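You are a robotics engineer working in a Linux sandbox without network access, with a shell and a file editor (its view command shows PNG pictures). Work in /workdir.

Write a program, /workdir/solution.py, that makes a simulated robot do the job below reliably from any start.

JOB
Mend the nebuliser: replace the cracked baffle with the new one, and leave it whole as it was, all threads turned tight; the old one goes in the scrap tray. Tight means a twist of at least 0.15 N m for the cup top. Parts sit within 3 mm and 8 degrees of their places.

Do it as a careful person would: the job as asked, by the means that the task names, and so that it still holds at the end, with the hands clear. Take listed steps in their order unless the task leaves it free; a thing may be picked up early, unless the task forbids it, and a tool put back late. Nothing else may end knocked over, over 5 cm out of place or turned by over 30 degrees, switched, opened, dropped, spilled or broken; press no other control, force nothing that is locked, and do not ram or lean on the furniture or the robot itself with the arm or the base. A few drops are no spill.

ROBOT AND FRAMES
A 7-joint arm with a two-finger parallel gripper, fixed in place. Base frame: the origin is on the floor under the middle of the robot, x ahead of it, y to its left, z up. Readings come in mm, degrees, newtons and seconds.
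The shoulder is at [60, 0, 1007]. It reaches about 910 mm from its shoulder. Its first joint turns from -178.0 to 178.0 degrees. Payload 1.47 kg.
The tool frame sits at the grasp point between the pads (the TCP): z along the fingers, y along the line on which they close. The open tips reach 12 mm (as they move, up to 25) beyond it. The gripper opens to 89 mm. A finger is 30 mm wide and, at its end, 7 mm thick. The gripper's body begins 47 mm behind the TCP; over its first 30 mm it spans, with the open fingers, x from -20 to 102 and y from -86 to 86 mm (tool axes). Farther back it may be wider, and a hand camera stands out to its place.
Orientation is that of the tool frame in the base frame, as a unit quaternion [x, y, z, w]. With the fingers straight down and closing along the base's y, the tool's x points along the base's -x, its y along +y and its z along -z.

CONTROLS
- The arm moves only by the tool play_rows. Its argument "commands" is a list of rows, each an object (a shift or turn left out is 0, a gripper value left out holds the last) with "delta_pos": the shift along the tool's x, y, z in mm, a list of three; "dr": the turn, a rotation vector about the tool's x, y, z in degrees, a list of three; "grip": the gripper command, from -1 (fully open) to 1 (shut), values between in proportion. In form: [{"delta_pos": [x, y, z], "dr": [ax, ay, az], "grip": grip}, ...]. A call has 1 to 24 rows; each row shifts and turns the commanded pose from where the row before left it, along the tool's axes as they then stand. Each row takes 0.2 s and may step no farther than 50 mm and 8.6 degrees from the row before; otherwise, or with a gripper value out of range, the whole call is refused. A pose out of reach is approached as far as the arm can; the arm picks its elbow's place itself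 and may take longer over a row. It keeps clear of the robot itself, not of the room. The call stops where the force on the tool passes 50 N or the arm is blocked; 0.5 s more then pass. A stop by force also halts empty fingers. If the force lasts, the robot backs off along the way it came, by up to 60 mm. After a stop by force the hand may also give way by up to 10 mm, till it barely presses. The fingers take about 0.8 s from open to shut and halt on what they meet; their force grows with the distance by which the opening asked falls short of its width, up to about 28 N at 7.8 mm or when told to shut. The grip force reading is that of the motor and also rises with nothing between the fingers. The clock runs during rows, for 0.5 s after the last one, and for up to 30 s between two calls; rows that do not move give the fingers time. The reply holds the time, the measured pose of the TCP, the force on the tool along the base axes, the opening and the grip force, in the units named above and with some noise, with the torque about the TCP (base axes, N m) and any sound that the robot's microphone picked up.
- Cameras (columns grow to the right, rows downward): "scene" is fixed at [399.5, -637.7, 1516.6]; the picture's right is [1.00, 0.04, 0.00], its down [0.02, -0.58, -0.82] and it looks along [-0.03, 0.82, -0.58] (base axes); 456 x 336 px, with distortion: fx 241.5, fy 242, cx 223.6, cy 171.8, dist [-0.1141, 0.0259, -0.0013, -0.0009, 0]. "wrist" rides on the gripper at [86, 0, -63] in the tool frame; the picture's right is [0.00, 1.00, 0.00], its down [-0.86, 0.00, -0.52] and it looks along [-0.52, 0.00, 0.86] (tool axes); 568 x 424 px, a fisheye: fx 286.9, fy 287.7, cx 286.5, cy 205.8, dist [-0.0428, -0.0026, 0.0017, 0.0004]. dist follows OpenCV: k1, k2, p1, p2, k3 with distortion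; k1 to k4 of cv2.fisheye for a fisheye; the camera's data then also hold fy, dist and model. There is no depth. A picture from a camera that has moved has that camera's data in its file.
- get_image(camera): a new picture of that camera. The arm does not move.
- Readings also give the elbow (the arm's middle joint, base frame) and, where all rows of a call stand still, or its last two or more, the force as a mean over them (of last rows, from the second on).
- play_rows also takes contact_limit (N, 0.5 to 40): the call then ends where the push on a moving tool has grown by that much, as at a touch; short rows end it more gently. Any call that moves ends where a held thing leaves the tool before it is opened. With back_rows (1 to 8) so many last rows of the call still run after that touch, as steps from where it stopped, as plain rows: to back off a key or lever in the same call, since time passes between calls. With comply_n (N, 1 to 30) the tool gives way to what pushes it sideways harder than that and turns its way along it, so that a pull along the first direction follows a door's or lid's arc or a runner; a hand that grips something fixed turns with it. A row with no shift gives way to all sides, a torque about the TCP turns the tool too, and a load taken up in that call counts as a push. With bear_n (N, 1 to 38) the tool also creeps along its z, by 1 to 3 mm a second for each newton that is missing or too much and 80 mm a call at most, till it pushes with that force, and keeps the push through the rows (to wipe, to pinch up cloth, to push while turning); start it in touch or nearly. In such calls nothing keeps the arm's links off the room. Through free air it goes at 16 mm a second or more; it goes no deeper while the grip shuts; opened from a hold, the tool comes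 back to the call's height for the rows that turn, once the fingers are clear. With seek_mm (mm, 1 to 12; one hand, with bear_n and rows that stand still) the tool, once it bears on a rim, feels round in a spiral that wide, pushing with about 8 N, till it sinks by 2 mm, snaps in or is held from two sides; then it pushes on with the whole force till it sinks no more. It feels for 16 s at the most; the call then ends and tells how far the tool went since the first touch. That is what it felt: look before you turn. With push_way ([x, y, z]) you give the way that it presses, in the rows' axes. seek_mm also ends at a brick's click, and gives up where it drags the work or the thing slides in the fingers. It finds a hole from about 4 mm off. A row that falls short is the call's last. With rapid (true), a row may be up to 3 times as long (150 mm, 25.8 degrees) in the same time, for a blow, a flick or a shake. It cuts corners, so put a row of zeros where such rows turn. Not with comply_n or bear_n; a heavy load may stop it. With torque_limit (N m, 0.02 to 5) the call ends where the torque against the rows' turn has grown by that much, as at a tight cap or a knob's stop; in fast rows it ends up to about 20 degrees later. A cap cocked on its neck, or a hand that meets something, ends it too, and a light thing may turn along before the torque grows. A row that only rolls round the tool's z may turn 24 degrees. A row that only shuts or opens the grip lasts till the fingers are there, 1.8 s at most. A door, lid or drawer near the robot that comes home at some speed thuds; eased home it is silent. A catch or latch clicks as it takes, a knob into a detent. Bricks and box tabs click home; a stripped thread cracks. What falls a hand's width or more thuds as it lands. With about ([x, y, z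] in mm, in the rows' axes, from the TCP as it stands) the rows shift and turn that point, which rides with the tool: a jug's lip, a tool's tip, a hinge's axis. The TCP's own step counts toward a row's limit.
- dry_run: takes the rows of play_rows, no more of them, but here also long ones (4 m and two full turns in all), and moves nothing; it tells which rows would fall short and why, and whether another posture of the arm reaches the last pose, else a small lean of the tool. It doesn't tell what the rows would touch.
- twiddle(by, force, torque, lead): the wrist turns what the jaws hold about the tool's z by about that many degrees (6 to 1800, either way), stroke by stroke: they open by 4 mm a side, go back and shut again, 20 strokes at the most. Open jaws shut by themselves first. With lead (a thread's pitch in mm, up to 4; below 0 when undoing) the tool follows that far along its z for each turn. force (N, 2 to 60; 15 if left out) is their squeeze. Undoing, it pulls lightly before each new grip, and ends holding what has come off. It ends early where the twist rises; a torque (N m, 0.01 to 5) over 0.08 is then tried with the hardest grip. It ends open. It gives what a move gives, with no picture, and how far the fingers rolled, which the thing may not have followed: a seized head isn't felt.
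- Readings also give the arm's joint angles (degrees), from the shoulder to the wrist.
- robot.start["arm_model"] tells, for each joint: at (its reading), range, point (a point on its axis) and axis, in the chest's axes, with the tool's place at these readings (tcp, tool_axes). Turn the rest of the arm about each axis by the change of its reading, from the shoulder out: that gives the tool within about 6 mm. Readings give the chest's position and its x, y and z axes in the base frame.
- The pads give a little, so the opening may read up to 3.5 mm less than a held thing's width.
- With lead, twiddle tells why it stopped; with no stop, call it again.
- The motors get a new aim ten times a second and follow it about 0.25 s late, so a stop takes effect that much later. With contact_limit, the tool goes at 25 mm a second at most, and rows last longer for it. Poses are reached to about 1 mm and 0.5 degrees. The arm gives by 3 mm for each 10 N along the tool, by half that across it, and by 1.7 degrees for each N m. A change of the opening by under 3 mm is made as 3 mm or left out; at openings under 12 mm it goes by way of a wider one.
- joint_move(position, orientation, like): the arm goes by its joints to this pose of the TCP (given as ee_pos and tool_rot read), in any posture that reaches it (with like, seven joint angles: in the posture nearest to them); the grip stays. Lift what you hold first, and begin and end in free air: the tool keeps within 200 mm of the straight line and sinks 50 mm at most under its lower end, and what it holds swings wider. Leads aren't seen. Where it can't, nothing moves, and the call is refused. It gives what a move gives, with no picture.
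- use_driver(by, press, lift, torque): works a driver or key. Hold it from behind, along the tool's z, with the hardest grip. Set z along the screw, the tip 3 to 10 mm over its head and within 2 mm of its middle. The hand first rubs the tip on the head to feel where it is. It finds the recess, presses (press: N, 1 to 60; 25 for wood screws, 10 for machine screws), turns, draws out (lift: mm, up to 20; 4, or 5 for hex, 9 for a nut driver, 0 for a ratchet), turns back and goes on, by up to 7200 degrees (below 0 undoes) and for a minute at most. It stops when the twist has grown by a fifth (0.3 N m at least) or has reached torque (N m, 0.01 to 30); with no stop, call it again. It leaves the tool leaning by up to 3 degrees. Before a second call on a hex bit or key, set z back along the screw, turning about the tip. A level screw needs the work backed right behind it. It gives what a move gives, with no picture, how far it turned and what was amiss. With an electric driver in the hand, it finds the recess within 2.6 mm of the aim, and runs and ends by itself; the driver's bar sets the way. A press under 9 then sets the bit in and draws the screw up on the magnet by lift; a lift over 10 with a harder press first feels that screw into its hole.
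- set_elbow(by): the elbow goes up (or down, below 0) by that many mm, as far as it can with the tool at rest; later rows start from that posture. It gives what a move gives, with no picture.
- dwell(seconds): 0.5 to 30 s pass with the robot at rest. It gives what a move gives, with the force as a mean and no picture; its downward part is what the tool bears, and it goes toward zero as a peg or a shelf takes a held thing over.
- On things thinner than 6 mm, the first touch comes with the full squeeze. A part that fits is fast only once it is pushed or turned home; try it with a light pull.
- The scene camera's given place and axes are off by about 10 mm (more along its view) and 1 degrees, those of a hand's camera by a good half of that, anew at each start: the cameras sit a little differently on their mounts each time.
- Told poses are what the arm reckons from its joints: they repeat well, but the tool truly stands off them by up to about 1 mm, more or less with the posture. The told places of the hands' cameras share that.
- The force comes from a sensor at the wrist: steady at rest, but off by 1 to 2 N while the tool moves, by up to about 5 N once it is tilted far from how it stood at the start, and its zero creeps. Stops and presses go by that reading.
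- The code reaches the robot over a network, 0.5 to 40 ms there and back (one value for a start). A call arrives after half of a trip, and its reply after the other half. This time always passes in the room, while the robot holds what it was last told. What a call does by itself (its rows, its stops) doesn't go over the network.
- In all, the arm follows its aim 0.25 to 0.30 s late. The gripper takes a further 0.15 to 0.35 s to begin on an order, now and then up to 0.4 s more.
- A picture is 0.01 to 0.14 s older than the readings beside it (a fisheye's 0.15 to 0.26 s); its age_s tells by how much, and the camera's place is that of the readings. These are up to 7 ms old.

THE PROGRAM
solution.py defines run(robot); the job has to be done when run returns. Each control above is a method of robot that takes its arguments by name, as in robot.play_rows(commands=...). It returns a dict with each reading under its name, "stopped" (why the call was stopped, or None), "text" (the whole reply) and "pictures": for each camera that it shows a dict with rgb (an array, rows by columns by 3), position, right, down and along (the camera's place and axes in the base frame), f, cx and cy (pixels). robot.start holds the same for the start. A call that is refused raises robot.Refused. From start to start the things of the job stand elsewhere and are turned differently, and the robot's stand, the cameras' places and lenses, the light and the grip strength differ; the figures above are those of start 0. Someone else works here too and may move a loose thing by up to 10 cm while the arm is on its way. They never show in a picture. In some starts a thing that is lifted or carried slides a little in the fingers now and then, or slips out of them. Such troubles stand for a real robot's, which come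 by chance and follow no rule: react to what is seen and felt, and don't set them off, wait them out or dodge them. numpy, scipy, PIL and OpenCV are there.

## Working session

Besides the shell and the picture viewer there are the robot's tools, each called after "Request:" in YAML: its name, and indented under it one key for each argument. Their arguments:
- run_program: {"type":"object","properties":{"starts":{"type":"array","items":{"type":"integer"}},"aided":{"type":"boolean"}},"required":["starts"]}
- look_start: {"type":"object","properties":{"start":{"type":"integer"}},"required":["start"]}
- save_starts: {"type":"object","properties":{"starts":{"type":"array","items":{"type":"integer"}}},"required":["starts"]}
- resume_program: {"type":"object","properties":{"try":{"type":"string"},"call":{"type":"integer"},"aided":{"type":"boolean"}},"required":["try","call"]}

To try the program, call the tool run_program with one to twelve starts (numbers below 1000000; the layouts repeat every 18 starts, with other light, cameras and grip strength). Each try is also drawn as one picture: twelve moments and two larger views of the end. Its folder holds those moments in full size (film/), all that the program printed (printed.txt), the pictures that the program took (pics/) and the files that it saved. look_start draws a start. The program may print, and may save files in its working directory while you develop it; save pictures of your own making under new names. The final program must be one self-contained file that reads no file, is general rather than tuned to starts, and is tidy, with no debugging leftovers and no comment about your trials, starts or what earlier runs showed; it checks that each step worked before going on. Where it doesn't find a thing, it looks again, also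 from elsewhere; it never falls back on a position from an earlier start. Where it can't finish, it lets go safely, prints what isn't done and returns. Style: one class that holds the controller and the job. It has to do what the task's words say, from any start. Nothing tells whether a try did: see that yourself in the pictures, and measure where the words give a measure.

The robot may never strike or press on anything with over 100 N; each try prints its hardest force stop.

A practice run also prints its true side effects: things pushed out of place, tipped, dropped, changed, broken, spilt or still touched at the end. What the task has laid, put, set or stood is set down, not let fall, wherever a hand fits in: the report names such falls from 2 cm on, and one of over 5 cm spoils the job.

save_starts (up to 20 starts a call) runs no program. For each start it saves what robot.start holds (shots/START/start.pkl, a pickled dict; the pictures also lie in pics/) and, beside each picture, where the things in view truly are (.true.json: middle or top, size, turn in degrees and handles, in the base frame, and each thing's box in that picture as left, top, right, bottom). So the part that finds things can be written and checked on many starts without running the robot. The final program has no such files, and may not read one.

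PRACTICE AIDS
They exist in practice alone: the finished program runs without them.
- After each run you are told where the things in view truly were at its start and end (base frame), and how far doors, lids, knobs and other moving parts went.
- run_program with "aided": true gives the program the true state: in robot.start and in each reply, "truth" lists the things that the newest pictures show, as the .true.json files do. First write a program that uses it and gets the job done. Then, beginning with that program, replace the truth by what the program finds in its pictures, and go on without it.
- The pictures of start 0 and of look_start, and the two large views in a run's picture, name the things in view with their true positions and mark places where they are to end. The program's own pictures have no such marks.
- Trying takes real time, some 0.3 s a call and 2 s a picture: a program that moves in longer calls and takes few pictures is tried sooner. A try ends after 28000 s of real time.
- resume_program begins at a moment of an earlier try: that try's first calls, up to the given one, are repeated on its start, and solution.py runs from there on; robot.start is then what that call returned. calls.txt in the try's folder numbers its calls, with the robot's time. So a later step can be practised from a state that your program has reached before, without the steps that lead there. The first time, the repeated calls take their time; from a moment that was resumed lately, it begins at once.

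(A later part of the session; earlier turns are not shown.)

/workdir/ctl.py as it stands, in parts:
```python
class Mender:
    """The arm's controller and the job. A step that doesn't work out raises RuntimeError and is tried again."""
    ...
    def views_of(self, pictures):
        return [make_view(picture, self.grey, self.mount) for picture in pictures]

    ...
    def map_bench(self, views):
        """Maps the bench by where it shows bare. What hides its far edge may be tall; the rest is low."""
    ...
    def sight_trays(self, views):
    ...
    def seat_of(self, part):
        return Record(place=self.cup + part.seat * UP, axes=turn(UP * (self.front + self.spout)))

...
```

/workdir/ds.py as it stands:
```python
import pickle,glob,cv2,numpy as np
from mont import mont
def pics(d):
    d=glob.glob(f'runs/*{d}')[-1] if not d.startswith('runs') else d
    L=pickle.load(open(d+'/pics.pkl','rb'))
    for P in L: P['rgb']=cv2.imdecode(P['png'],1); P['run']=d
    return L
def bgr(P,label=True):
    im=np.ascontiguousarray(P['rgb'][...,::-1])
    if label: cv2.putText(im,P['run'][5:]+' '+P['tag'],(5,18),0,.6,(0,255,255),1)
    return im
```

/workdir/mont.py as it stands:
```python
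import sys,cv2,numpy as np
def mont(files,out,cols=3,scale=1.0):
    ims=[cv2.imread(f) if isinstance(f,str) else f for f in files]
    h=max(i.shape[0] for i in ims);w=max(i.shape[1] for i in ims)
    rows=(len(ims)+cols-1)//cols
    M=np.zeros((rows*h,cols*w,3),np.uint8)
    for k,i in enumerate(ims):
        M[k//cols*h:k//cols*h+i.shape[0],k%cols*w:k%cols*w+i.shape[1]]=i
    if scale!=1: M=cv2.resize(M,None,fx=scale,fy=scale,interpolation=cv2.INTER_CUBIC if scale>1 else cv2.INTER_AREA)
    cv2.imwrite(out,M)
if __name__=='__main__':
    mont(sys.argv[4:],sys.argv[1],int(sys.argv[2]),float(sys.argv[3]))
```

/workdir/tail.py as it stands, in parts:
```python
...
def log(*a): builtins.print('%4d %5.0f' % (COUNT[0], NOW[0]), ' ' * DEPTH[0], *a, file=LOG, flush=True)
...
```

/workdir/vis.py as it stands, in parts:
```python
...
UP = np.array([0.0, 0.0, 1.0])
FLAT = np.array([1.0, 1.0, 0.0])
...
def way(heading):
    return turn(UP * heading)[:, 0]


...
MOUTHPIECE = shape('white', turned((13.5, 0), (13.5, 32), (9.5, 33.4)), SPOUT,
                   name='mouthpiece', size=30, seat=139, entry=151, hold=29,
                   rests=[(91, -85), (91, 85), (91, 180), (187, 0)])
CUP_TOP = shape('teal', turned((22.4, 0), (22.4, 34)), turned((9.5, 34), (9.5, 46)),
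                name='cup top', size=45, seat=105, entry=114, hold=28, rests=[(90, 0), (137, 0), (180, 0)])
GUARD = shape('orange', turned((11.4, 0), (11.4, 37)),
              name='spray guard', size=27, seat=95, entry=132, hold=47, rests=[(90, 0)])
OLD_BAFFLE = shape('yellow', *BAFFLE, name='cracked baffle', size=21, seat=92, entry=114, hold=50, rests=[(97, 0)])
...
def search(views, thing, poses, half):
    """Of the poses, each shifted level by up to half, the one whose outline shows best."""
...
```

Request:
run_program:
  starts: [36,37,38,39,40,41,42,43,44,45,46,47]
  aided: true

```text
start 36: the program crashed; ended at 269 s after 140 calls; force stops 0; side effects: nb top is still touched; picture: runs/025_start36/film.png
truly, at the start (base frame, mm): loan nebuliser middle [608.0, -31.0, 797.0], turned -73.0 degrees; new baffle middle [686.0, 165.0, 764.0], turned -97.0 degrees; cup top middle [619.0, -65.0, 868.0], turned -73.0 degrees; mouthpiece middle [607.0, -68.0, 898.0], turned -73.0 degrees; scrap tray inside top [738.0, -240.0, 744.0], turned -107.0 degrees
truly, at the end (base frame, mm): loan nebuliser middle [608.0, -31.0, 797.0], turned -73.0 degrees; new baffle middle [686.0, 165.0, 764.0], turned -97.0 degrees; spray guard middle [619.0, -65.0, 853.0], turned -73.0 degrees; cup top middle [503.0, -52.0, 1017.0], turned -120.0 degrees; mouthpiece middle [592.0, -203.0, 759.0], turned -111.0 degrees; cracked baffle middle [619.0, -65.0, 852.0], turned -73.0 degrees; scrap tray inside top [738.0, -240.0, 744.0], turned -107.0 degrees; white spares tray middle [686.0, 165.0, 744.0], turned -97.0 degrees; scrap tray middle [738.0, -240.0, 755.0], turned -107.0 degrees
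Trouble: the cup top left the fingers.
Trouble: the cup top is not to be found.
Trouble: the cup top is not to be found.
Trouble: the cup top is not to be found.
Trouble: the cup top is not to be found.
Not done: take off the cup top; take off the spray guard; scrap the cracked baffle; fit the new baffle; fit the spray guard; fit the cup top; fit the mouthpiece.
Traceback (most recent call last):
  File "solution.py", line 1309, in run
    pickle.dump(PICS, open('pics.pkl', 'wb')); pickle.dump({k: v for k, v in m.__dict__.items() if k not in ('robot', 'reading')}, open('state.pkl', 'wb'))
                                               ~~~~~~~~~~~^^^^^^^^^^^^^^^^^^^^^^^^^^^^^^^^^^^^^^^^^^^^^^^^^^^^^^^^^^^^^^^^^^^^^^^^^^^^^^^^^^^^^^^^^^^^^^^^^
AttributeError: Can't get local object 'job.<locals>._put'

start 37: the program crashed; ended at 751 s after 239 calls; force stops 0; side effects: none; picture: runs/025_start37/film.png
truly, at the start (base frame, mm): loan nebuliser middle [608.0, 26.0, 797.0], turned -71.0 degrees; new baffle middle [638.0, 274.0, 764.0], turned 97.0 degrees; cup top middle [619.0, -7.0, 868.0], turned -71.0 degrees; mouthpiece middle [608.0, -11.0, 898.0], turned -71.0 degrees; scrap tray inside top [621.0, -222.0, 744.0], turned -73.0 degrees
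truly, at the end (base frame, mm): loan nebuliser middle [608.0, 26.0, 797.0], turned -71.0 degrees; new baffle middle [638.0, 274.0, 764.0], turned 97.0 degrees; cup top middle [619.0, -8.0, 868.0], turned -71.0 degrees; mouthpiece middle [466.0, -167.0, 752.0], turned 148.0 degrees; cracked baffle middle [619.0, -8.0, 852.0], turned -71.0 degrees; scrap tray inside top [621.0, -222.0, 744.0], turned -73.0 degrees; scrap tray middle [621.0, -222.0, 755.0], turned -73.0 degrees; white spares tray middle [635.0, 230.0, 744.0], turned -91.0 degrees; nebuliser leaflet middle [854.0, 78.0, 873.0], turned -100.0 degrees
Trouble: the mouthpiece left the fingers.
Trouble: the mouthpiece is not to be found.
Trouble: the mouthpiece is not to be found.
Trouble: the mouthpiece is not to be found.
Trouble: the mouthpiece is not to be found.
Not done: take off the mouthpiece; take off the cup top; take off the spray guard; scrap the cracked baffle; fit the new baffle; fit the spray guard; fit the cup top; fit the mouthpiece.
Traceback (most recent call last):
  File "solution.py", line 1309, in run
    pickle.dump(PICS, open('pics.pkl', 'wb')); pickle.dump({k: v for k, v in m.__dict__.items() if k not in ('robot', 'reading')}, open('state.pkl', 'wb'))
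                                               ~~~~~~~~~~~^^^^^^^^^^^^^^^^^^^^^^^^^^^^^^^^^^^^^^^^^^^^^^^^^^^^^^^^^^^^^^^^^^^^^^^^^^^^^^^^^^^^^^^^^^^^^^^^^
AttributeError: Can't get local object 'job.<locals>._put'

start 38: the program crashed; ended at 762 s after 244 calls; force stops 0; side effects: none; picture: runs/025_start38/film.png
truly, at the start (base frame, mm): loan nebuliser middle [414.0, -106.0, 797.0], turned -93.0 degrees; new baffle middle [485.0, 113.0, 764.0], turned -84.0 degrees; cup top middle [413.0, -141.0, 868.0], turned -93.0 degrees; mouthpiece middle [400.0, -140.0, 898.0], turned -93.0 degrees; scrap tray inside top [552.0, -327.0, 744.0], turned -77.0 degrees; scrap tray middle [552.0, -327.0, 755.0], turned -77.0 degrees
truly, at the end (base frame, mm): loan nebuliser middle [414.0, -106.0, 797.0], turned -93.0 degrees; new baffle middle [485.0, 113.0, 764.0], turned -84.0 degrees; cup top middle [412.0, -141.0, 868.0], turned -93.0 degrees; mouthpiece middle [289.0, -203.0, 752.0], turned 76.0 degrees; cracked baffle middle [412.0, -141.0, 852.0], turned -93.0 degrees; scrap tray inside top [552.0, -327.0, 744.0], turned -77.0 degrees; white spares tray middle [485.0, 113.0, 744.0], turned -84.0 degrees
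Trouble: the mouthpiece left the fingers.
Trouble: the mouthpiece is not to be found.
Trouble: the mouthpiece is not to be found.
Trouble: the mouthpiece is not to be found.
Trouble: the mouthpiece is not to be found.
Not done: take off the mouthpiece; take off the cup top; take off the spray guard; scrap the cracked baffle; fit the new baffle; fit the spray guard; fit the cup top; fit the mouthpiece.
Traceback (most recent call last):
  File "solution.py", line 1309, in run
    pickle.dump(PICS, open('pics.pkl', 'wb')); pickle.dump({k: v for k, v in m.__dict__.items() if k not in ('robot', 'reading')}, open('state.pkl', 'wb'))
                                               ~~~~~~~~~~~^^^^^^^^^^^^^^^^^^^^^^^^^^^^^^^^^^^^^^^^^^^^^^^^^^^^^^^^^^^^^^^^^^^^^^^^^^^^^^^^^^^^^^^^^^^^^^^^^
AttributeError: Can't get local object 'job.<locals>._put'

start 39: the program crashed; ended at 841 s after 253 calls; force stops 0; side effects: nb mouth on the floor; picture: runs/025_start39/film.png
truly, at the start (base frame, mm): loan nebuliser middle [695.0, 22.0, 797.0], turned -103.0 degrees; new baffle middle [694.0, 281.0, 764.0], turned -98.0 degrees; cup top middle [688.0, -12.0, 868.0], turned -103.0 degrees; mouthpiece middle [676.0, -9.0, 898.0], turned -103.0 degrees; scrap tray inside top [717.0, -186.0, 744.0], turned -88.0 degrees
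truly, at the end (base frame, mm): loan nebuliser middle [695.0, 22.0, 797.0], turned -103.0 degrees; new baffle middle [694.0, 281.0, 764.0], turned -98.0 degrees; cup top middle [687.0, -12.0, 868.0], turned -103.0 degrees; mouthpiece middle [220.0, 219.0, 17.0], turned -113.0 degrees; cracked baffle middle [687.0, -12.0, 852.0], turned -103.0 degrees; scrap tray inside top [717.0, -186.0, 744.0], turned -88.0 degrees; scrap tray middle [717.0, -186.0, 755.0], turned -88.0 degrees; white spares tray middle [694.0, 281.0, 744.0], turned -98.0 degrees
Trouble: the mouthpiece left the fingers.
Trouble: the mouthpiece is not to be found.
Trouble: the mouthpiece is not to be found.
Trouble: the mouthpiece is not to be found.
Trouble: the mouthpiece is not to be found.
Not done: take off the mouthpiece; take off the cup top; take off the spray guard; scrap the cracked baffle; fit the new baffle; fit the spray guard; fit the cup top; fit the mouthpiece.
Traceback (most recent call last):
  File "solution.py", line 1309, in run
    pickle.dump(PICS, open('pics.pkl', 'wb')); pickle.dump({k: v for k, v in m.__dict__.items() if k not in ('robot', 'reading')}, open('state.pkl', 'wb'))
                                               ~~~~~~~~~~~^^^^^^^^^^^^^^^^^^^^^^^^^^^^^^^^^^^^^^^^^^^^^^^^^^^^^^^^^^^^^^^^^^^^^^^^^^^^^^^^^^^^^^^^^^^^^^^^^
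AttributeError: Can't get local object 'job.<locals>._put'

start 40: the program crashed; ended at 1177 s after 523 calls; force stops 0; side effects: none; picture: runs/025_start40/film.png
truly, at the start (base frame, mm): loan nebuliser middle [507.0, 30.0, 797.0], turned -78.0 degrees; new baffle middle [561.0, 261.0, 764.0], turned 92.0 degrees; cup top middle [514.0, -4.0, 868.0], turned -78.0 degrees; mouthpiece middle [502.0, -7.0, 898.0], turned -78.0 degrees; scrap tray inside top [569.0, -210.0, 744.0], turned -119.0 degrees; white spares tray middle [543.0, 218.0, 744.0], turned -103.0 degrees
truly, at the end (base frame, mm): loan nebuliser middle [508.0, 29.0, 797.0], turned -78.0 degrees; new baffle middle [514.0, -5.0, 852.0], turned -64.0 degrees; cup top middle [515.0, -5.0, 868.0], turned 123.0 degrees; mouthpiece middle [425.0, -61.0, 757.0], turned -117.0 degrees; cracked baffle middle [565.0, -208.0, 764.0], turned -98.0 degrees; scrap tray inside top [569.0, -210.0, 744.0], turned -119.0 degrees; scrap tray middle [569.0, -210.0, 755.0], turned -119.0 degrees; white spares tray middle [543.0, 219.0, 744.0], turned -103.0 degrees
Trouble: the new baffle left the fingers.
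Trouble: the fingers missed the new baffle.
Trouble: the mouthpiece left the fingers.
Trouble: the mouthpiece is not to be found.
Trouble: the mouthpiece is not to be found.
Trouble: the mouthpiece is not to be found.
Trouble: the mouthpiece is not to be found.
Not done: fit the mouthpiece.
Traceback (most recent call last):
  File "solution.py", line 1309, in run
    pickle.dump(PICS, open('pics.pkl', 'wb')); pickle.dump({k: v for k, v in m.__dict__.items() if k not in ('robot', 'reading')}, open('state.pkl', 'wb'))
                                               ~~~~~~~~~~~^^^^^^^^^^^^^^^^^^^^^^^^^^^^^^^^^^^^^^^^^^^^^^^^^^^^^^^^^^^^^^^^^^^^^^^^^^^^^^^^^^^^^^^^^^^^^^^^^
AttributeError: Can't get local object 'job.<locals>._put'

start 41: the program crashed; ended at 793 s after 478 calls; force stops 1, the hardest at 50 N; side effects: none; picture: runs/025_start41/film.png
truly, at the start (base frame, mm): loan nebuliser middle [689.0, 77.0, 797.0], turned -75.0 degrees; new baffle middle [595.0, 318.0, 764.0], turned 20.0 degrees; cup top middle [698.0, 43.0, 868.0], turned -75.0 degrees; mouthpiece middle [687.0, 40.0, 898.0], turned -75.0 degrees; scrap tray inside top [668.0, -164.0, 744.0], turned -81.0 degrees
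truly, at the end (base frame, mm): loan nebuliser middle [690.0, 76.0, 797.0], turned -76.0 degrees; cup top middle [698.0, 43.0, 868.0], turned 149.0 degrees; mouthpiece middle [687.0, 39.0, 898.0], turned -74.0 degrees; cracked baffle middle [668.0, -163.0, 764.0], turned -105.0 degrees; scrap tray inside top [668.0, -164.0, 744.0], turned -81.0 degrees; scrap tray middle [668.0, -164.0, 755.0], turned -81.0 degrees; nebuliser leaflet middle [903.0, 55.0, 873.0], turned -90.0 degrees; white spares tray middle [626.0, 330.0, 744.0], turned -74.0 degrees
Trouble: the new baffle left the fingers.
Trouble: the new baffle could not be set down.
Trouble: the spray guard left the fingers.
Trouble: the spout is not to be seen from the front.
Trouble: the spout is not to be seen from the front.
Trouble: the spout is not to be seen from the front.
The nebuliser is mended.
Traceback (most recent call last):
  File "solution.py", line 1309, in run
    pickle.dump(PICS, open('pics.pkl', 'wb')); pickle.dump({k: v for k, v in m.__dict__.items() if k not in ('robot', 'reading')}, open('state.pkl', 'wb'))
                                               ~~~~~~~~~~~^^^^^^^^^^^^^^^^^^^^^^^^^^^^^^^^^^^^^^^^^^^^^^^^^^^^^^^^^^^^^^^^^^^^^^^^^^^^^^^^^^^^^^^^^^^^^^^^^
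AttributeError: Can't get local object 'job.<locals>._put'

start 42: the program crashed; ended at 786 s after 272 calls; force stops 0; side effects: none; picture: runs/025_start42/film.png
truly, at the start (base frame, mm): loan nebuliser middle [444.0, -62.0, 797.0], turned -122.0 degrees; new baffle middle [538.0, 184.0, 764.0], turned -32.0 degrees; cup top middle [425.0, -92.0, 868.0], turned -122.0 degrees; mouthpiece middle [415.0, -85.0, 898.0], turned -122.0 degrees; scrap tray inside top [495.0, -310.0, 744.0], turned -118.0 degrees; nebuliser leaflet middle [734.0, -64.0, 873.0], turned -93.0 degrees; scrap tray middle [495.0, -310.0, 755.0], turned -118.0 degrees
truly, at the end (base frame, mm): loan nebuliser middle [443.0, -62.0, 797.0], turned -122.0 degrees; new baffle middle [538.0, 184.0, 764.0], turned -32.0 degrees; cup top middle [425.0, -92.0, 868.0], turned -122.0 degrees; mouthpiece middle [366.0, -207.0, 752.0], turned -52.0 degrees; cracked baffle middle [425.0, -92.0, 852.0], turned -122.0 degrees; scrap tray inside top [495.0, -310.0, 744.0], turned -118.0 degrees; scrap tray middle [495.0, -310.0, 755.0], turned -118.0 degrees
Trouble: the nebuliser is not to be seen.
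Trouble: the nebuliser is not to be seen.
Trouble: the mouthpiece left the fingers.
Trouble: the mouthpiece is not to be found.
Trouble: the mouthpiece is not to be found.
Trouble: the mouthpiece is not to be found.
Trouble: the mouthpiece is not to be found.
Not done: take off the mouthpiece; take off the cup top; take off the spray guard; scrap the cracked baffle; fit the new baffle; fit the spray guard; fit the cup top; fit the mouthpiece.
Traceback (most recent call last):
  File "solution.py", line 1309, in run
    pickle.dump(PICS, open('pics.pkl', 'wb')); pickle.dump({k: v for k, v in m.__dict__.items() if k not in ('robot', 'reading')}, open('state.pkl', 'wb'))
                                               ~~~~~~~~~~~^^^^^^^^^^^^^^^^^^^^^^^^^^^^^^^^^^^^^^^^^^^^^^^^^^^^^^^^^^^^^^^^^^^^^^^^^^^^^^^^^^^^^^^^^^^^^^^^^
AttributeError: Can't get local object 'job.<locals>._put'

start 43: the program crashed; ended at 747 s after 240 calls; force stops 0; side effects: nb mouth on the floor; picture: runs/025_start43/film.png
truly, at the start (base frame, mm): loan nebuliser middle [564.0, -87.0, 797.0], turned -68.0 degrees; new baffle middle [550.0, 167.0, 764.0], turned -23.0 degrees; cup top middle [577.0, -119.0, 868.0], turned -68.0 degrees; mouthpiece middle [566.0, -124.0, 898.0], turned -68.0 degrees; scrap tray inside top [558.0, -331.0, 744.0], turned -103.0 degrees
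truly, at the end (base frame, mm): loan nebuliser middle [564.0, -87.0, 797.0], turned -68.0 degrees; new baffle middle [550.0, 167.0, 764.0], turned -23.0 degrees; cup top middle [577.0, -119.0, 868.0], turned -68.0 degrees; mouthpiece middle [201.0, -219.0, 12.0], turned 132.0 degrees; cracked baffle middle [577.0, -119.0, 852.0], turned -68.0 degrees; scrap tray inside top [558.0, -331.0, 744.0], turned -103.0 degrees; scrap tray middle [558.0, -331.0, 755.0], turned -103.0 degrees; white spares tray middle [582.0, 173.0, 744.0], turned -59.0 degrees; nebuliser leaflet middle [826.0, -169.0, 873.0], turned -85.0 degrees
Trouble: the mouthpiece left the fingers.
Trouble: the mouthpiece is not to be found.
Trouble: the mouthpiece is not to be found.
Trouble: the mouthpiece is not to be found.
Trouble: the mouthpiece is not to be found.
Not done: take off the mouthpiece; take off the cup top; take off the spray guard; scrap the cracked baffle; fit the new baffle; fit the spray guard; fit the cup top; fit the mouthpiece.
Traceback (most recent call last):
  File "solution.py", line 1309, in run
    pickle.dump(PICS, open('pics.pkl', 'wb')); pickle.dump({k: v for k, v in m.__dict__.items() if k not in ('robot', 'reading')}, open('state.pkl', 'wb'))
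                                               ~~~~~~~~~~~^^^^^^^^^^^^^^^^^^^^^^^^^^^^^^^^^^^^^^^^^^^^^^^^^^^^^^^^^^^^^^^^^^^^^^^^^^^^^^^^^^^^^^^^^^^^^^^^^
AttributeError: Can't get local object 'job.<locals>._put'

start 44: the program crashed; ended at 636 s after 365 calls; force stops 1, the hardest at 57 N; side effects: none; picture: runs/025_start44/film.png
truly, at the start (base frame, mm): loan nebuliser middle [527.0, -55.0, 797.0], turned -100.0 degrees; new baffle middle [611.0, 155.0, 764.0], turned 134.0 degrees; cup top middle [521.0, -90.0, 868.0], turned -100.0 degrees; mouthpiece middle [509.0, -87.0, 898.0], turned -100.0 degrees; scrap tray inside top [607.0, -301.0, 744.0], turned -67.0 degrees; white spares tray middle [637.0, 144.0, 744.0], turned -92.0 degrees
truly, at the end (base frame, mm): loan nebuliser middle [527.0, -56.0, 797.0], turned -100.0 degrees; cup top middle [520.0, -90.0, 868.0], turned 98.0 degrees; mouthpiece middle [508.0, -88.0, 898.0], turned -100.0 degrees; cracked baffle middle [602.0, -300.0, 764.0], turned -119.0 degrees; scrap tray inside top [607.0, -301.0, 744.0], turned -67.0 degrees; scrap tray middle [607.0, -301.0, 755.0], turned -67.0 degrees; white spares tray middle [637.0, 144.0, 744.0], turned -92.0 degrees
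Trouble: the spray guard left the fingers.
Trouble: something is in the way of the hand at the spray guard.
Trouble: the spray guard left the fingers.
The nebuliser is mended.
Traceback (most recent call last):
  File "solution.py", line 1309, in run
    pickle.dump(PICS, open('pics.pkl', 'wb')); pickle.dump({k: v for k, v in m.__dict__.items() if k not in ('robot', 'reading')}, open('state.pkl', 'wb'))
                                               ~~~~~~~~~~~^^^^^^^^^^^^^^^^^^^^^^^^^^^^^^^^^^^^^^^^^^^^^^^^^^^^^^^^^^^^^^^^^^^^^^^^^^^^^^^^^^^^^^^^^^^^^^^^^
AttributeError: Can't get local object 'job.<locals>._put'

start 45: the program crashed; ended at 1086 s after 454 calls; force stops 0; side effects: none; picture: runs/025_start45/film.png
truly, at the start (base frame, mm): loan nebuliser middle [459.0, 67.0, 797.0], turned -107.0 degrees; new baffle middle [509.0, 365.0, 764.0], turned -25.0 degrees; cup top middle [448.0, 34.0, 868.0], turned -107.0 degrees; mouthpiece middle [437.0, 37.0, 898.0], turned -107.0 degrees; scrap tray inside top [536.0, -173.0, 744.0], turned -79.0 degrees; green t-shirt middle [447.0, -413.0, 792.0], its own corners (two of the hem, then the upper outer ends) [[558.0, -388.0, 795.0], [554.0, -464.0, 789.0], [475.0, -480.0, 791.0], [478.0, -351.0, 792.0]], the middle of its top edge [559.0, -411.0, 791.0], 28% lying open; scrap tray middle [536.0, -173.0, 755.0], turned -79.0 degrees; folded green t-shirt middle [466.0, -410.0, 771.0], turned -89.0 degrees; folded green t-shirt middle [465.0, -418.0, 750.0], turned -91.0 degrees
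truly, at the end (base frame, mm): loan nebuliser middle [458.0, 67.0, 797.0], turned -108.0 degrees; new baffle middle [448.0, 34.0, 852.0], turned -82.0 degrees; cup top middle [447.0, 34.0, 868.0], turned 81.0 degrees; mouthpiece middle [-35.0, 222.0, 58.0], turned 40.0 degrees; cracked baffle middle [534.0, -172.0, 764.0], turned -110.0 degrees; scrap tray inside top [536.0, -173.0, 744.0], turned -79.0 degrees; scrap tray middle [536.0, -173.0, 755.0], turned -79.0 degrees
Trouble: the spray guard left the fingers.
Trouble: the mouthpiece left the fingers.
Trouble: the mouthpiece is not to be found.
Trouble: the mouthpiece is not to be found.
Trouble: the mouthpiece is not to be found.
Trouble: the mouthpiece is not to be found.
Not done: fit the mouthpiece.
Traceback (most recent call last):
  File "solution.py", line 1309, in run
    pickle.dump(PICS, open('pics.pkl', 'wb')); pickle.dump({k: v for k, v in m.__dict__.items() if k not in ('robot', 'reading')}, open('state.pkl', 'wb'))
                                               ~~~~~~~~~~~^^^^^^^^^^^^^^^^^^^^^^^^^^^^^^^^^^^^^^^^^^^^^^^^^^^^^^^^^^^^^^^^^^^^^^^^^^^^^^^^^^^^^^^^^^^^^^^^^
AttributeError: Can't get local object 'job.<locals>._put'

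start 46: the program crashed; ended at 755 s after 242 calls; force stops 0; side effects: none; picture: runs/025_start46/film.png
truly, at the start (base frame, mm): loan nebuliser middle [600.0, -74.0, 797.0], turned -103.0 degrees; new baffle middle [544.0, 207.0, 764.0], turned -170.0 degrees; cup top middle [592.0, -108.0, 868.0], turned -103.0 degrees; mouthpiece middle [581.0, -105.0, 898.0], turned -103.0 degrees; scrap tray inside top [599.0, -285.0, 744.0], turned -98.0 degrees
truly, at the end (base frame, mm): loan nebuliser middle [600.0, -74.0, 797.0], turned -103.0 degrees; new baffle middle [544.0, 207.0, 764.0], turned -170.0 degrees; cup top middle [592.0, -108.0, 868.0], turned -103.0 degrees; mouthpiece middle [454.0, -115.0, 752.0], turned 135.0 degrees; cracked baffle middle [592.0, -108.0, 852.0], turned -103.0 degrees; scrap tray inside top [599.0, -285.0, 744.0], turned -98.0 degrees; scrap tray middle [599.0, -285.0, 755.0], turned -98.0 degrees; nebuliser leaflet middle [841.0, -63.0, 873.0], turned -87.0 degrees; white spares tray middle [566.0, 194.0, 744.0], turned -106.0 degrees
Trouble: the mouthpiece left the fingers.
Trouble: the mouthpiece is not to be found.
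Trouble: the mouthpiece is not to be found.
Trouble: the mouthpiece is not to be found.
Trouble: the mouthpiece is not to be found.
Not done: take off the mouthpiece; take off the cup top; take off the spray guard; scrap the cracked baffle; fit the new baffle; fit the spray guard; fit the cup top; fit the mouthpiece.
Traceback (most recent call last):
  File "solution.py", line 1309, in run
    pickle.dump(PICS, open('pics.pkl', 'wb')); pickle.dump({k: v for k, v in m.__dict__.items() if k not in ('robot', 'reading')}, open('state.pkl', 'wb'))
                                               ~~~~~~~~~~~^^^^^^^^^^^^^^^^^^^^^^^^^^^^^^^^^^^^^^^^^^^^^^^^^^^^^^^^^^^^^^^^^^^^^^^^^^^^^^^^^^^^^^^^^^^^^^^^^
AttributeError: Can't get local object 'job.<locals>._put'

start 47: the program crashed; ended at 734 s after 237 calls; force stops 0; side effects: none; picture: runs/025_start47/film.png
truly, at the start (base frame, mm): loan nebuliser middle [558.0, 8.0, 797.0], turned -107.0 degrees; new baffle middle [504.0, 255.0, 764.0], turned 93.0 degrees; cup top middle [548.0, -25.0, 868.0], turned -107.0 degrees; mouthpiece middle [536.0, -22.0, 898.0], turned -107.0 degrees; scrap tray inside top [569.0, -212.0, 744.0], turned -81.0 degrees; scrap tray middle [569.0, -212.0, 755.0], turned -81.0 degrees; white spares tray middle [532.0, 220.0, 744.0], turned -93.0 degrees; nebuliser leaflet middle [774.0, 10.0, 873.0], turned -93.0 degrees
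truly, at the end (base frame, mm): loan nebuliser middle [558.0, 8.0, 797.0], turned -107.0 degrees; new baffle middle [504.0, 255.0, 764.0], turned 93.0 degrees; cup top middle [548.0, -25.0, 868.0], turned -107.0 degrees; mouthpiece middle [387.0, -84.0, 757.0], turned -109.0 degrees; cracked baffle middle [548.0, -25.0, 852.0], turned -107.0 degrees; scrap tray inside top [569.0, -212.0, 744.0], turned -81.0 degrees; scrap tray middle [569.0, -212.0, 755.0], turned -81.0 degrees; white spares tray middle [532.0, 220.0, 744.0], turned -93.0 degrees; nebuliser leaflet middle [774.0, 10.0, 873.0], turned -93.0 degrees
Trouble: the mouthpiece left the fingers.
Trouble: the mouthpiece is not to be found.
Trouble: the mouthpiece is not to be found.
Trouble: the mouthpiece is not to be found.
Trouble: the mouthpiece is not to be found.
Not done: take off the mouthpiece; take off the cup top; take off the spray guard; scrap the cracked baffle; fit the new baffle; fit the spray guard; fit the cup top; fit the mouthpiece.
Traceback (most recent call last):
  File "solution.py", line 1309, in run
    pickle.dump(PICS, open('pics.pkl', 'wb')); pickle.dump({k: v for k, v in m.__dict__.items() if k not in ('robot', 'reading')}, open('state.pkl', 'wb'))
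                                               ~~~~~~~~~~~^^^^^^^^^^^^^^^^^^^^^^^^^^^^^^^^^^^^^^^^^^^^^^^^^^^^^^^^^^^^^^^^^^^^^^^^^^^^^^^^^^^^^^^^^^^^^^^^^
AttributeError: Can't get local object 'job.<locals>._put'
```

```bash
cd /workdir && sed -i "s/if k not in ('robot', 'reading')}/if k not in ('robot', 'reading') and not callable(v)}/" tail.py; for d in runs/025*; do echo == $d; grep -A5 -E "DROP" $d/log.txt | grep -E "DROP|MOVED|heard|guesses|examine" | cut -c1-170 | head -9; done
```

```text
== runs/025_start36
  73   141    DROP cup top [ 596.  -258.1   36.8] gap to case 125
  76   145     MOVED cup top [597.0, -255.0, 812.0] [490.0, -262.0, 937.0] -136.0 27
== runs/025_start37
  40    72    DROP mouthpiece [544.  -82.4  85.3] gap to case 30
  46    80     < guesses mouthpiece [view,view] [544.  -82.4 740. ] . = [[597. -51. 798.],[588. -48. 828.],[570.  18. 838.]] 
== runs/025_start38
  45    83    DROP mouthpiece [ 408.2 -224.2   95.9] gap to case 30
  51    91     < guesses mouthpiece [view,view] [ 408.2 -224.2  740. ] . = [[ 450. -180.  838.],[ 396. -180.  798.],[ 459. -138.  818.]] 
== runs/025_start39
  44    76    DROP mouthpiece [663.1  55.3 124.9] gap to case 0
  45    76    MOVED mouthpiece [268.0, 114.0, 26.0] [220.0, 219.0, 17.0] -113.0 173
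  45    77    # [663.9  55.1 894. ] 0.0 ['heard: thud']
== runs/025_start40
 133   220     DROP new baffle [510.   63.  103.6] gap to case 0
 139   228     < guesses new baffle [view,view] [510.   63.  739.8] . = [[471.   75.  817.8]] 
 328   539     DROP mouthpiece [478.6 -66.1 114.5] gap to case 0
 334   547     < guesses mouthpiece [view,view] [478.6 -66.1 739.8] . = [[486.  -42.  817.8],[558.  -24.  817.8],[462.   45.  797.8]] 
== runs/025_start41
 129   216     DROP new baffle [631.  189.3  46.4] gap to case 33
 135   224     < guesses new baffle [view,view] [631.  189.3 739.6] . = [[633.  189.  747.6]] 
 248   449     DROP spray guard [537.6 144.7  15.2] gap to case 63
 254   457     < guesses spray guard [view,view] [537.4 145.1 739.6] . = [[534.  147.  767.6],[ 669.  -162.   747.6],[ 666.  -159.   787.6]] 
== runs/025_start42
  72   115    DROP mouthpiece [ 397.3 -188.4   68.6] gap to case 43
== runs/025_start43
  41    73    DROP mouthpiece [ 554.6 -129.9  165.8] gap to case 0
  42    73    MOVED mouthpiece [178.0, -215.0, 33.0] [201.0, -219.0, 12.0] 132.0 92
== runs/025_start44
  96   170    DROP spray guard [514.2 -15.7  85.1] gap to case 0
 178   322    DROP spray guard [520.4 123.4  34. ] gap to case 84
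 184   332     < guesses spray guard [view,view] [520.9 124.  739.6] . = [[510.  135.  757.6],[ 600.  -318.   747.6],[ 597.  -291.   767.6]] 
== runs/025_start45
  93   165    DROP spray guard [568.6 166.   63.1] gap to case 38
  99   174     < guesses spray guard [view,view] [568.6 166.1 739.8] . = [[561.  168.  767.8]] 
 255   417     DROP mouthpiece [422.1  16.7 166.5] gap to case 0
 256   417     MOVED mouthpiece [131.0, 197.0, 73.0] [-35.0, 222.0, 58.0] 40.0 92
== runs/025_start46
  44    75    DROP mouthpiece [ 544.9 -124.9  154.5] gap to case 0
  50    83     < guesses mouthpiece [view,view] [ 545.  -124.8  740.2] . = [[ 549.  -123.   818.2],[564.  -60.  838.2],[624.  -60.  858.2]] 
== runs/025_start47
  41    71    DROP mouthpiece [ 474.1 -102.2   55.3] gap to case 42
  47    80     < guesses mouthpiece [view,view] [ 474.1 -102.2  740.1] . = [[504.  -42.  818.1],[579.  -66.  808.1],[618.   39.  798.1]] 
```

```bash
cd /workdir && cat > t_seek.py <<'E'
from ds import *
import sys,time,re
exec(open('vis.py').read()+open('ctl.py').read())
np.set_printoptions(precision=0,suppress=True,linewidth=200)
def mender(d):
    L=pics(d); P=L[-1]
    m=Mender(Record(start=dict(ee_pos=[500,0,1000],tool_rot=[1,0,0,0],width=27)))
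    K=L[0]['known']['loan nebuliser']
    m.cup=np.array(K['centre'])*FLAT+36*way(K['yaw'])+740*UP; m.front=K['yaw']-90; m.grey=P['grey']; m.mount=P['mount']
    for p in (MOUTHPIECE,CUP_TOP,GUARD,OLD_BAFFLE): m.poses[p.name]=m.seat_of(p)
    V=m.views_of(L[:2]); assert m.sight_trays(V); m.map_bench(V)
    return m,L
def after_drop(d,L,name):
    n=int(re.search(r'(\d+) +\d+ +DROP '+name,open(L[0]['run']+'/log.txt').read()).group(1))
    return [P for P in L if int(P['tag'])>n]
E
python - <<'E'
exec(open('t_seek.py').read())
ims=[]
for s in (37,38,40,42,46,47):
    L=pics(f'025_start{s}'); A=after_drop(s,L,'mouthpiece'); ims+=[bgr(P) for P in A[:2]]
mont(ims,'pics/m.png',cols=4,scale=.75)
E
grep -A12 DROP runs/025_start42/log.txt | cut -c1-170
```

```text
  72   115    DROP mouthpiece [ 397.3 -188.4   68.6] gap to case 43
  73   117  PRINT Trouble: the mouthpiece left the fingers.
  74   119  > get_ready [  1 -11 -30 142  -7  48  11]
  76   123  > take_off mouthpiece 
  76   123   > pick mouthpiece [ 4  1 -4 90  0 89  0]
  76   123    > seek mouthpiece 
  80   129     < guesses mouthpiece [view,view] [ 397.3 -188.4  739.6] . = [[ 462.  -138.   837.6],[498.  -81.  837.6],[480.   -3.  807.6]] 
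  84   134      < guesses mouthpiece [view,view] [ 462.  -138.   837.6] . = [[ 465.  -135.   837.6],[417.  -84.  887.6],[516.  -90.  757.6]] 
  84   134     < examine mouthpiece [ 462.  -138.   837.6] = False 0.31 err [21.3 25.2 75.9] tilt 92/0 yaw -72
  88   148      < guesses mouthpiece [view,view] [498.  -81.  837.6] . = [[522.  -39.  817.6],[ 474.  -120.   837.6],[456.  -48.  847.6]] 
  88   148     < examine mouthpiece [498.  -81.  837.6] = False 0.24 err [21.3 25.2 75.9] tilt 92/0 yaw -72
  92   161      < guesses mouthpiece [view,view] [480.   -3.  807.6] . = [[477.   -3.  797.6],[498.  -30.  857.6],[450.  -30.  837.6]] 
  92   161     < examine mouthpiece [480.   -3.  807.6] = False 0.25 err [21.3 25.2 75.9] tilt 92/0 yaw -72
```

View /workdir/pics/m.png

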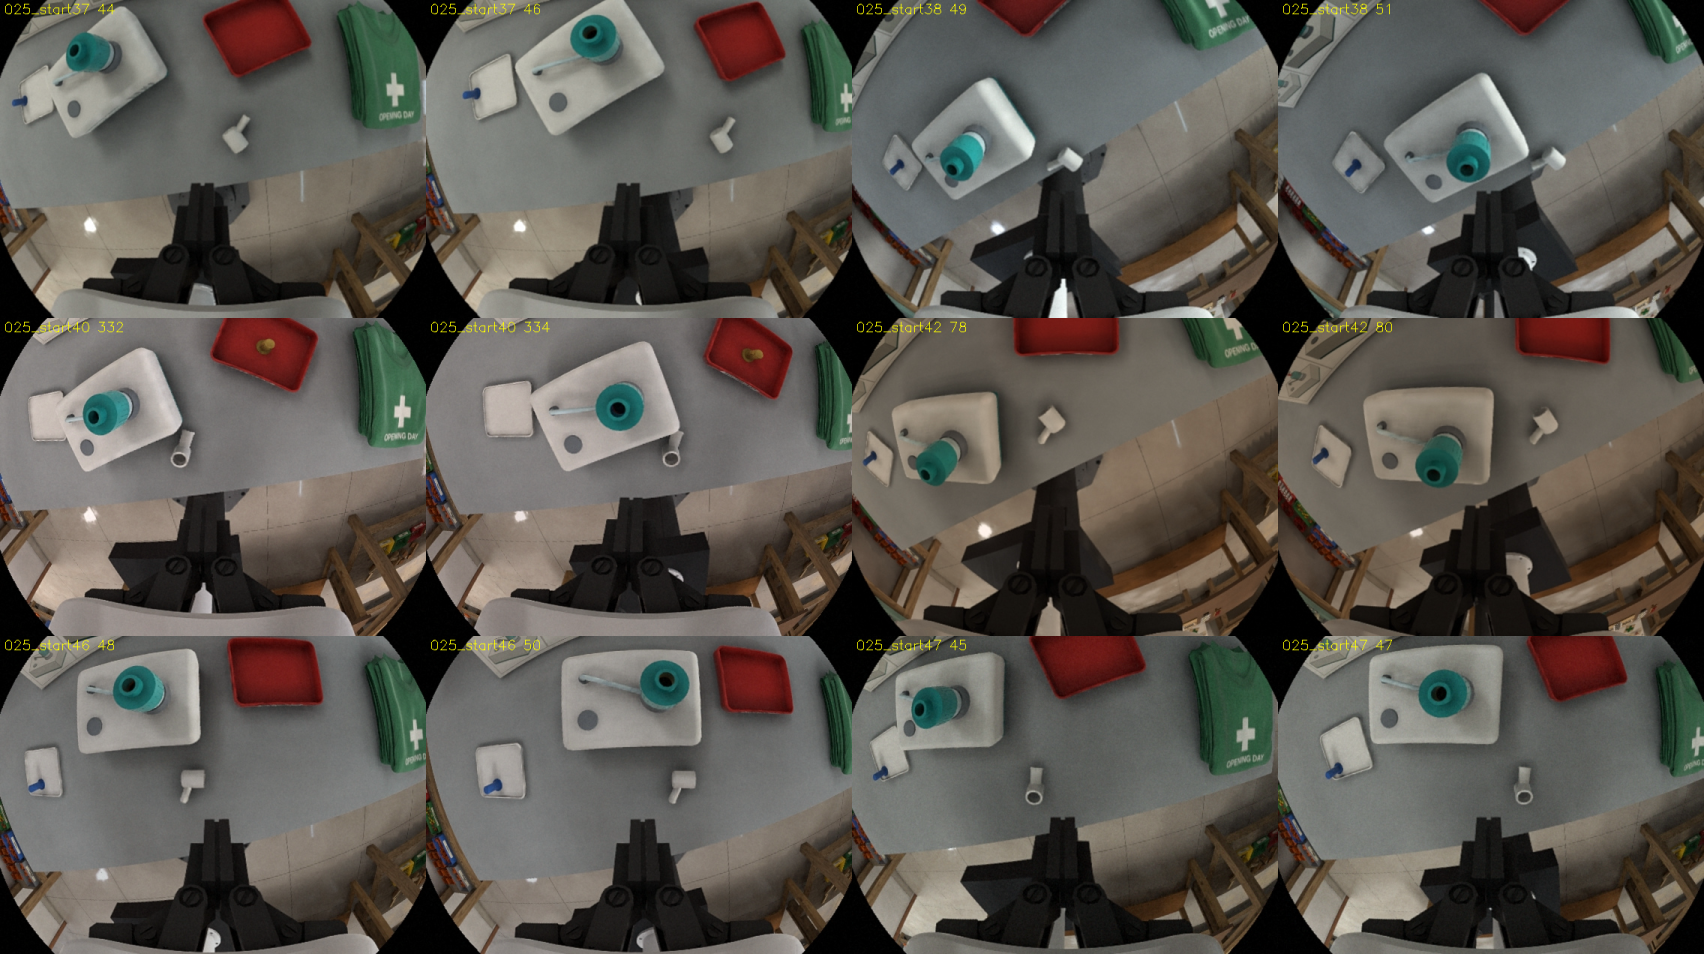

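```bash
cd /workdir && grep -n -E "sight_cup.*=|find_neb|fit_mount|calibrate.*=|Trouble|#" runs/025_start42/log.txt | head -16 | cut -c1-170; echo; awk '$1>=129 && $1<=232' runs/025_start41/log.txt | grep -v -E "guesses|> pick|> park" | cut -c1-165; echo; awk '$1>=380' runs/025_start41/log.txt | grep -E "spout|Troub|tap|check" | cut -c1-165
```

```text
5:   5     9   < sight_cup [view,view] = False 
7:   9    14   < sight_cup [view,view] = False 
9:  13    20   < sight_cup [view,view] = False 
10:  13    20  PRINT Trouble: the nebuliser is not to be seen.
13:  23    35    < find_nebuliser teal = False cup [426.5 -76.2 716.7] front 180.0 err [  1.6  16.4 -23.3] 32.0
14:  23    35   < sight_cup [view,view] = False 
16:  27    41   < sight_cup [view,view] = False 
18:  31    46   < sight_cup [view,view] = False 
19:  31    46  PRINT Trouble: the nebuliser is not to be seen.
22:  37    55    < find_nebuliser teal = True cup [426.6 -81.4 745.3] front 148.1 err [ 1.6 11.2  5.3] 0.1
23:  37    55   < sight_cup [view,view] = True 
25:  46    71    < fit_mount [view,view,view] [30,30,30] = True 0.92 [ 6.5 -0.3  4.   0.   0.9  0.3] cup [424.8 -91.9 738.8] front 148.1 err [-0.1  0.7 -1.2] 0.1
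26:  55    86    < fit_mount [view,view,view] [30,30,0] = True 0.93 [7.5 0.3 4.2 0.2 0.6 0.3] cup [424.7 -91.7 739.6] front 148.1 err [-0.2  0.8 -0.4] 0.1
29:  55    86   < calibrate [.,.] = True 
39:  68   104    # [424.6 -91.4 917. ] 26.8 ['heard: pop']
44:  73   117  PRINT Trouble: the mouthpiece left the fingers.

 129   212     MOVED new baffle [595.0, 317.0, 764.0] [635.0, 185.0, 749.0] 30.0 96
 129   216     DROP new baffle [631.  189.3  46.4] gap to case 33
 130   217  PRINT Trouble: the new baffle left the fingers.
 131   220  > put_on new baffle 
 131   220    > seek new baffle 
 139   231     < examine new baffle [633.  189.  747.6] = True 0.97 err [0.4 0.1 0.3] tilt 96/97
 139   231    < grip_station new baffle = [[629.3 196.5 771. ],-61.8,24] 
 142   239    < spot new baffle = 0.4 at [626.  203.1 751.7] m=1.00 err [0.2 0.5 0.3] tilt 96/97 last 1.00
 142   239    < grip_station new baffle = [[630.2 195.  770.3],117.7,-16] 
 142   239    < grip_station new baffle = [[630.2 195.  770.3],117.7,-16] 
 145   247    < spot new baffle = 0.7 at [626.3 202.5 751.7] m=1.00 err [ 0.6 -0.   0.3] tilt 96/97 last 1.00
 148   252    < take_hold new baffle = None [14.1 -0.  15.3] 22.1
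 148   252    < free_spot -23.1 = [[ 522.  -114.   739.6],76.1] 
 150   261    > set_down 0 [-21  22  17 122 -41  48 -50]
 151   261     < follow_grip view = None [14.1 -0.  15.3] m=1.00 err [ 0.1  0.1 -0.6] tilt 89/90
 156   267     < spot new baffle = 0.7 at [527.1 -94.8 751.3] m=0.69 err [0.  0.9 2.3] tilt 96/90 last 0.68
 156   267    < set_down 0 = True 
 156   267    > get_ready [-19  19  19 120 -36  54 -53]
 158   272    < grip_station new baffle = [[ 519.2 -125.   771.2],-104.8,-33] 
 161   278    < spot new baffle = 3.5 at [526.4 -98.1 751.3] m=0.92 err [-0.3 -2.5  2.3] tilt 96/90 last 0.92
 161   278    < grip_station new baffle = [[ 519.2 -128.5  771.2],-103.3,-33] 
 161   278    < grip_station new baffle = [[ 519.2 -128.5  771.2],-103.3,-33] 
 163   279    < spot new baffle = 0.9 at [526.2 -98.9 751.3] m=0.93 err [-0.4 -3.4  2.3] tilt 96/90 last 0.93
 165   283    < take_hold new baffle = None [-16.    0.   33.6] 14.8
 165   283    < free_spot 57.4 = [[576.  210.  739.6],22.1] 
 166   283    MOVED new baffle [522.0, -115.0, 749.0] [540.0, 103.0, 803.0] 68.0 73
 167   289    MOVED new baffle [540.0, 103.0, 803.0] [577.0, 211.0, 778.0] 93.0 6
 167   295    > set_down 0 [ 49  42 -30 144  -9 -60  23]
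 168   295     < follow_grip view = None [-13.3  -0.   31.8] m=1.00 err [-1.8 -0.2  7.1] tilt 6/0
 170   297    < set_down 0 = False 
 170   297    < free_spot 57.9 = [[522.  264.  739.6],29.7] 
 172   304    > set_down 0 [ 67  50 -40 147  -9 -67  33]
 173   304     < follow_grip view = None [-13.2  -0.   31.7] m=0.87 err [-2.2 -1.1  6.6] tilt 6/0
 175   306    < set_down 0 = False 
 175   306    < free_spot 58.1 = [[504.  318.  739.6],35.6] 
 176   312    > set_down 0 [ 80  56 -48 144 -12 -66  43]
 177   312     < follow_grip view = None [-13.3  -0.   31.8] m=0.83 err [-1.6 -0.8  7. ] tilt 7/1
 179   314    < set_down 0 = False 
 179   314    < free_spot 58.3 = [[ 540.  -204.   739.6],-23.0] 
 180   314    MOVED new baffle [505.0, 318.0, 761.0] [497.0, 151.0, 798.0] 99.0 65
 182   326    MOVED new baffle [513.0, -66.0, 790.0] [542.0, -204.0, 766.0] 51.0 7
 182   331    > set_down 0 [  2  44 -26 148  -6 -68  20]
 183   331     < follow_grip view = None [-13.3  -0.   31.7] m=0.70 err [-1.1  0.1  7.1] tilt 7/0
 185   333    < set_down 0 = False 
 185   333  PRINT Trouble: the new baffle could not be set down.
 186   334  > put_on new baffle 
 186   334    < free_spot 58.6 = [[ 540.  -258.   739.6],-28.3] 
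 187   340    > set_down 0 [ -1  46 -29 144  -7 -65  24]
 188   340     < follow_grip view = None [-13.1  -0.   31.6] m=0.71 err [-1.1  0.5  6.5] tilt 7/0
 190   342    < set_down 0 = False 
 190   342    < free_spot 58.8 = [[504.  390.  739.6],41.3] 
 191   342    MOVED new baffle [541.0, -259.0, 761.0] [510.0, -47.0, 793.0] 77.0 66
 193   353    MOVED new baffle [499.0, 179.0, 795.0] [504.0, 390.0, 764.0] 115.0 16
 194   360    > set_down 0 [  -9   39   48  128 -168   35  141]
 195   360     < follow_grip view = None [-17.4  -0.   31.8] m=1.00 err [-1.1 -0.6  3.3] tilt 9/6
 198   362     MOVED new baffle [506.0, 392.0, 761.0] [502.0, 389.0, 760.0] 115.0 0
 200   365     < spot new baffle = 1.0 at [502.4 388.4 739.6] m=1.00 err [ 0.4 -0.6 -0.4] tilt 0/0 last 1.00
 200   365    < set_down 0 = True 
 200   365    > get_ready [ -19   31   56  138 -169   35  146]
 202   372    < grip_station new baffle = [[502.4 388.4 789.6],41.3,0] 
 204   377    < spot new baffle = 0.4 at [502.6 388.7 739.6] m=1.00 err [ 0.6 -0.3 -0.4] tilt 0/0 last 1.00
 204   377    < grip_station new baffle = [[502.6 388.7 789.6],41.3,0] 
 204   377    < grip_station new baffle = [[502.6 388.7 789.6],41.3,0] 
 206   379    < spot new baffle = None at [502.6 388.7 739.6] m=1.00 err [ 72.6 -22.3  -0.4] tilt 0/0 last 0.04
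 206   379    < grip_station new baffle = [[502.6 388.7 789.6],41.3,0] 
 208   380    < spot new baffle = None at [502.6 388.7 739.6] m=1.00 err [ 72.6 -22.3  -0.4] tilt 0/0 last 0.00
 208   380    > seek new baffle 
 208   380     > get_ready [ 16  33  31  96 -19  57  12]
 218   396     < examine new baffle [429.  411.  747.6] = True 1.00 err [-0.2 -0.3 -0.4] tilt 0/0
 218   396    < grip_station new baffle = [[429.8 410.7 789.6],48.0,0] 
 220   401    < spot new baffle = 0.5 at [429.9 411.1 739.6] m=1.00 err [-0.1  0.1 -0.4] tilt 0/0 last 1.00
 220   401    < grip_station new baffle = [[429.9 411.1 789.6],48.0,0] 
 220   401    < grip_station new baffle = [[429.9 411.1 789.6],48.0,0] 
 222   403    < spot new baffle = 1.2 at [428.7 411.1 739.6] m=1.00 err [-1.3  0.1 -0.4] tilt 0/0 last 1.00
 226   408    < take_hold new baffle = None [ 0.2  0.  49.4] 14.8
 226   408   > insert 14.7 
 229   418     < follow_grip view = None [ 0.2  0.1 51.2] m=1.00 err [-0.5 -0.7 -0.8] tilt 0/0
 229   418    < aim_at_cup 14.7 = None cup [698.3  42.5 739.6] front 196.3 err [-0.   0.2 -0.4] 1.3

 397   674    < tap [-0.9  3.1  0. ] = 152.1 [ -1.2   3.  152.1] [-0.2, 0.2, 0.4]
 402   678    < tap [0. 0. 0.] = 150.2 [ -0.2   0.1 150.2] [0.0, 0.1, 0.4]
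 407   687  PRINT Trouble: the spout is not to be seen from the front.
 425   712    < tap [-0.9  3.1  0. ] = 152.5 [ -0.4   3.3 152.5] [-0.1, 0.4, 0.4]
 428   716    < tap [0. 0. 0.] = 150.2 [  0.3   0.1 150.2] [0.5, 0.5, 1.0]
 433   725  PRINT Trouble: the spout is not to be seen from the front.
 455   753    < tap [-0.9  3.1  0. ] = 153.3 [ -1.1   3.3 153.3] [-0.3, 0.1, 0.4]
 457   756    < tap [0. 0. 0.] = 150.4 [  0.1   0.2 150.4] [-0.4, 0.3, 1.2]
 462   764     < spout_heading view = 1.2 cup [698.9  42.4 739.6] front 194.6 err [ 0.2  1.3 -0.4] 0.6 true 2.0
 462   764    < spout_heading view = 1.2 cup [698.9  42.4 739.6] front 194.6 err [ 0.2  1.3 -0.4] 0.6 true 2.0
 475   788   < check_seated mouthpiece = None at [698.6  42.4 878.4] m=0.98err [0.3 0.2 0.2] tilt 0/0 yaw -0
 477   791    < spout_heading view = 1.6 cup [698.6  42.1 739.6] front 194.3 err [-0.1  1.1 -0.4] 0.3 true 2.0
 477   791   < spout_heading view = 1.6 cup [698.6  42.1 739.6] front 194.3 err [-0.1  1.1 -0.4] 0.3 true 2.0
```

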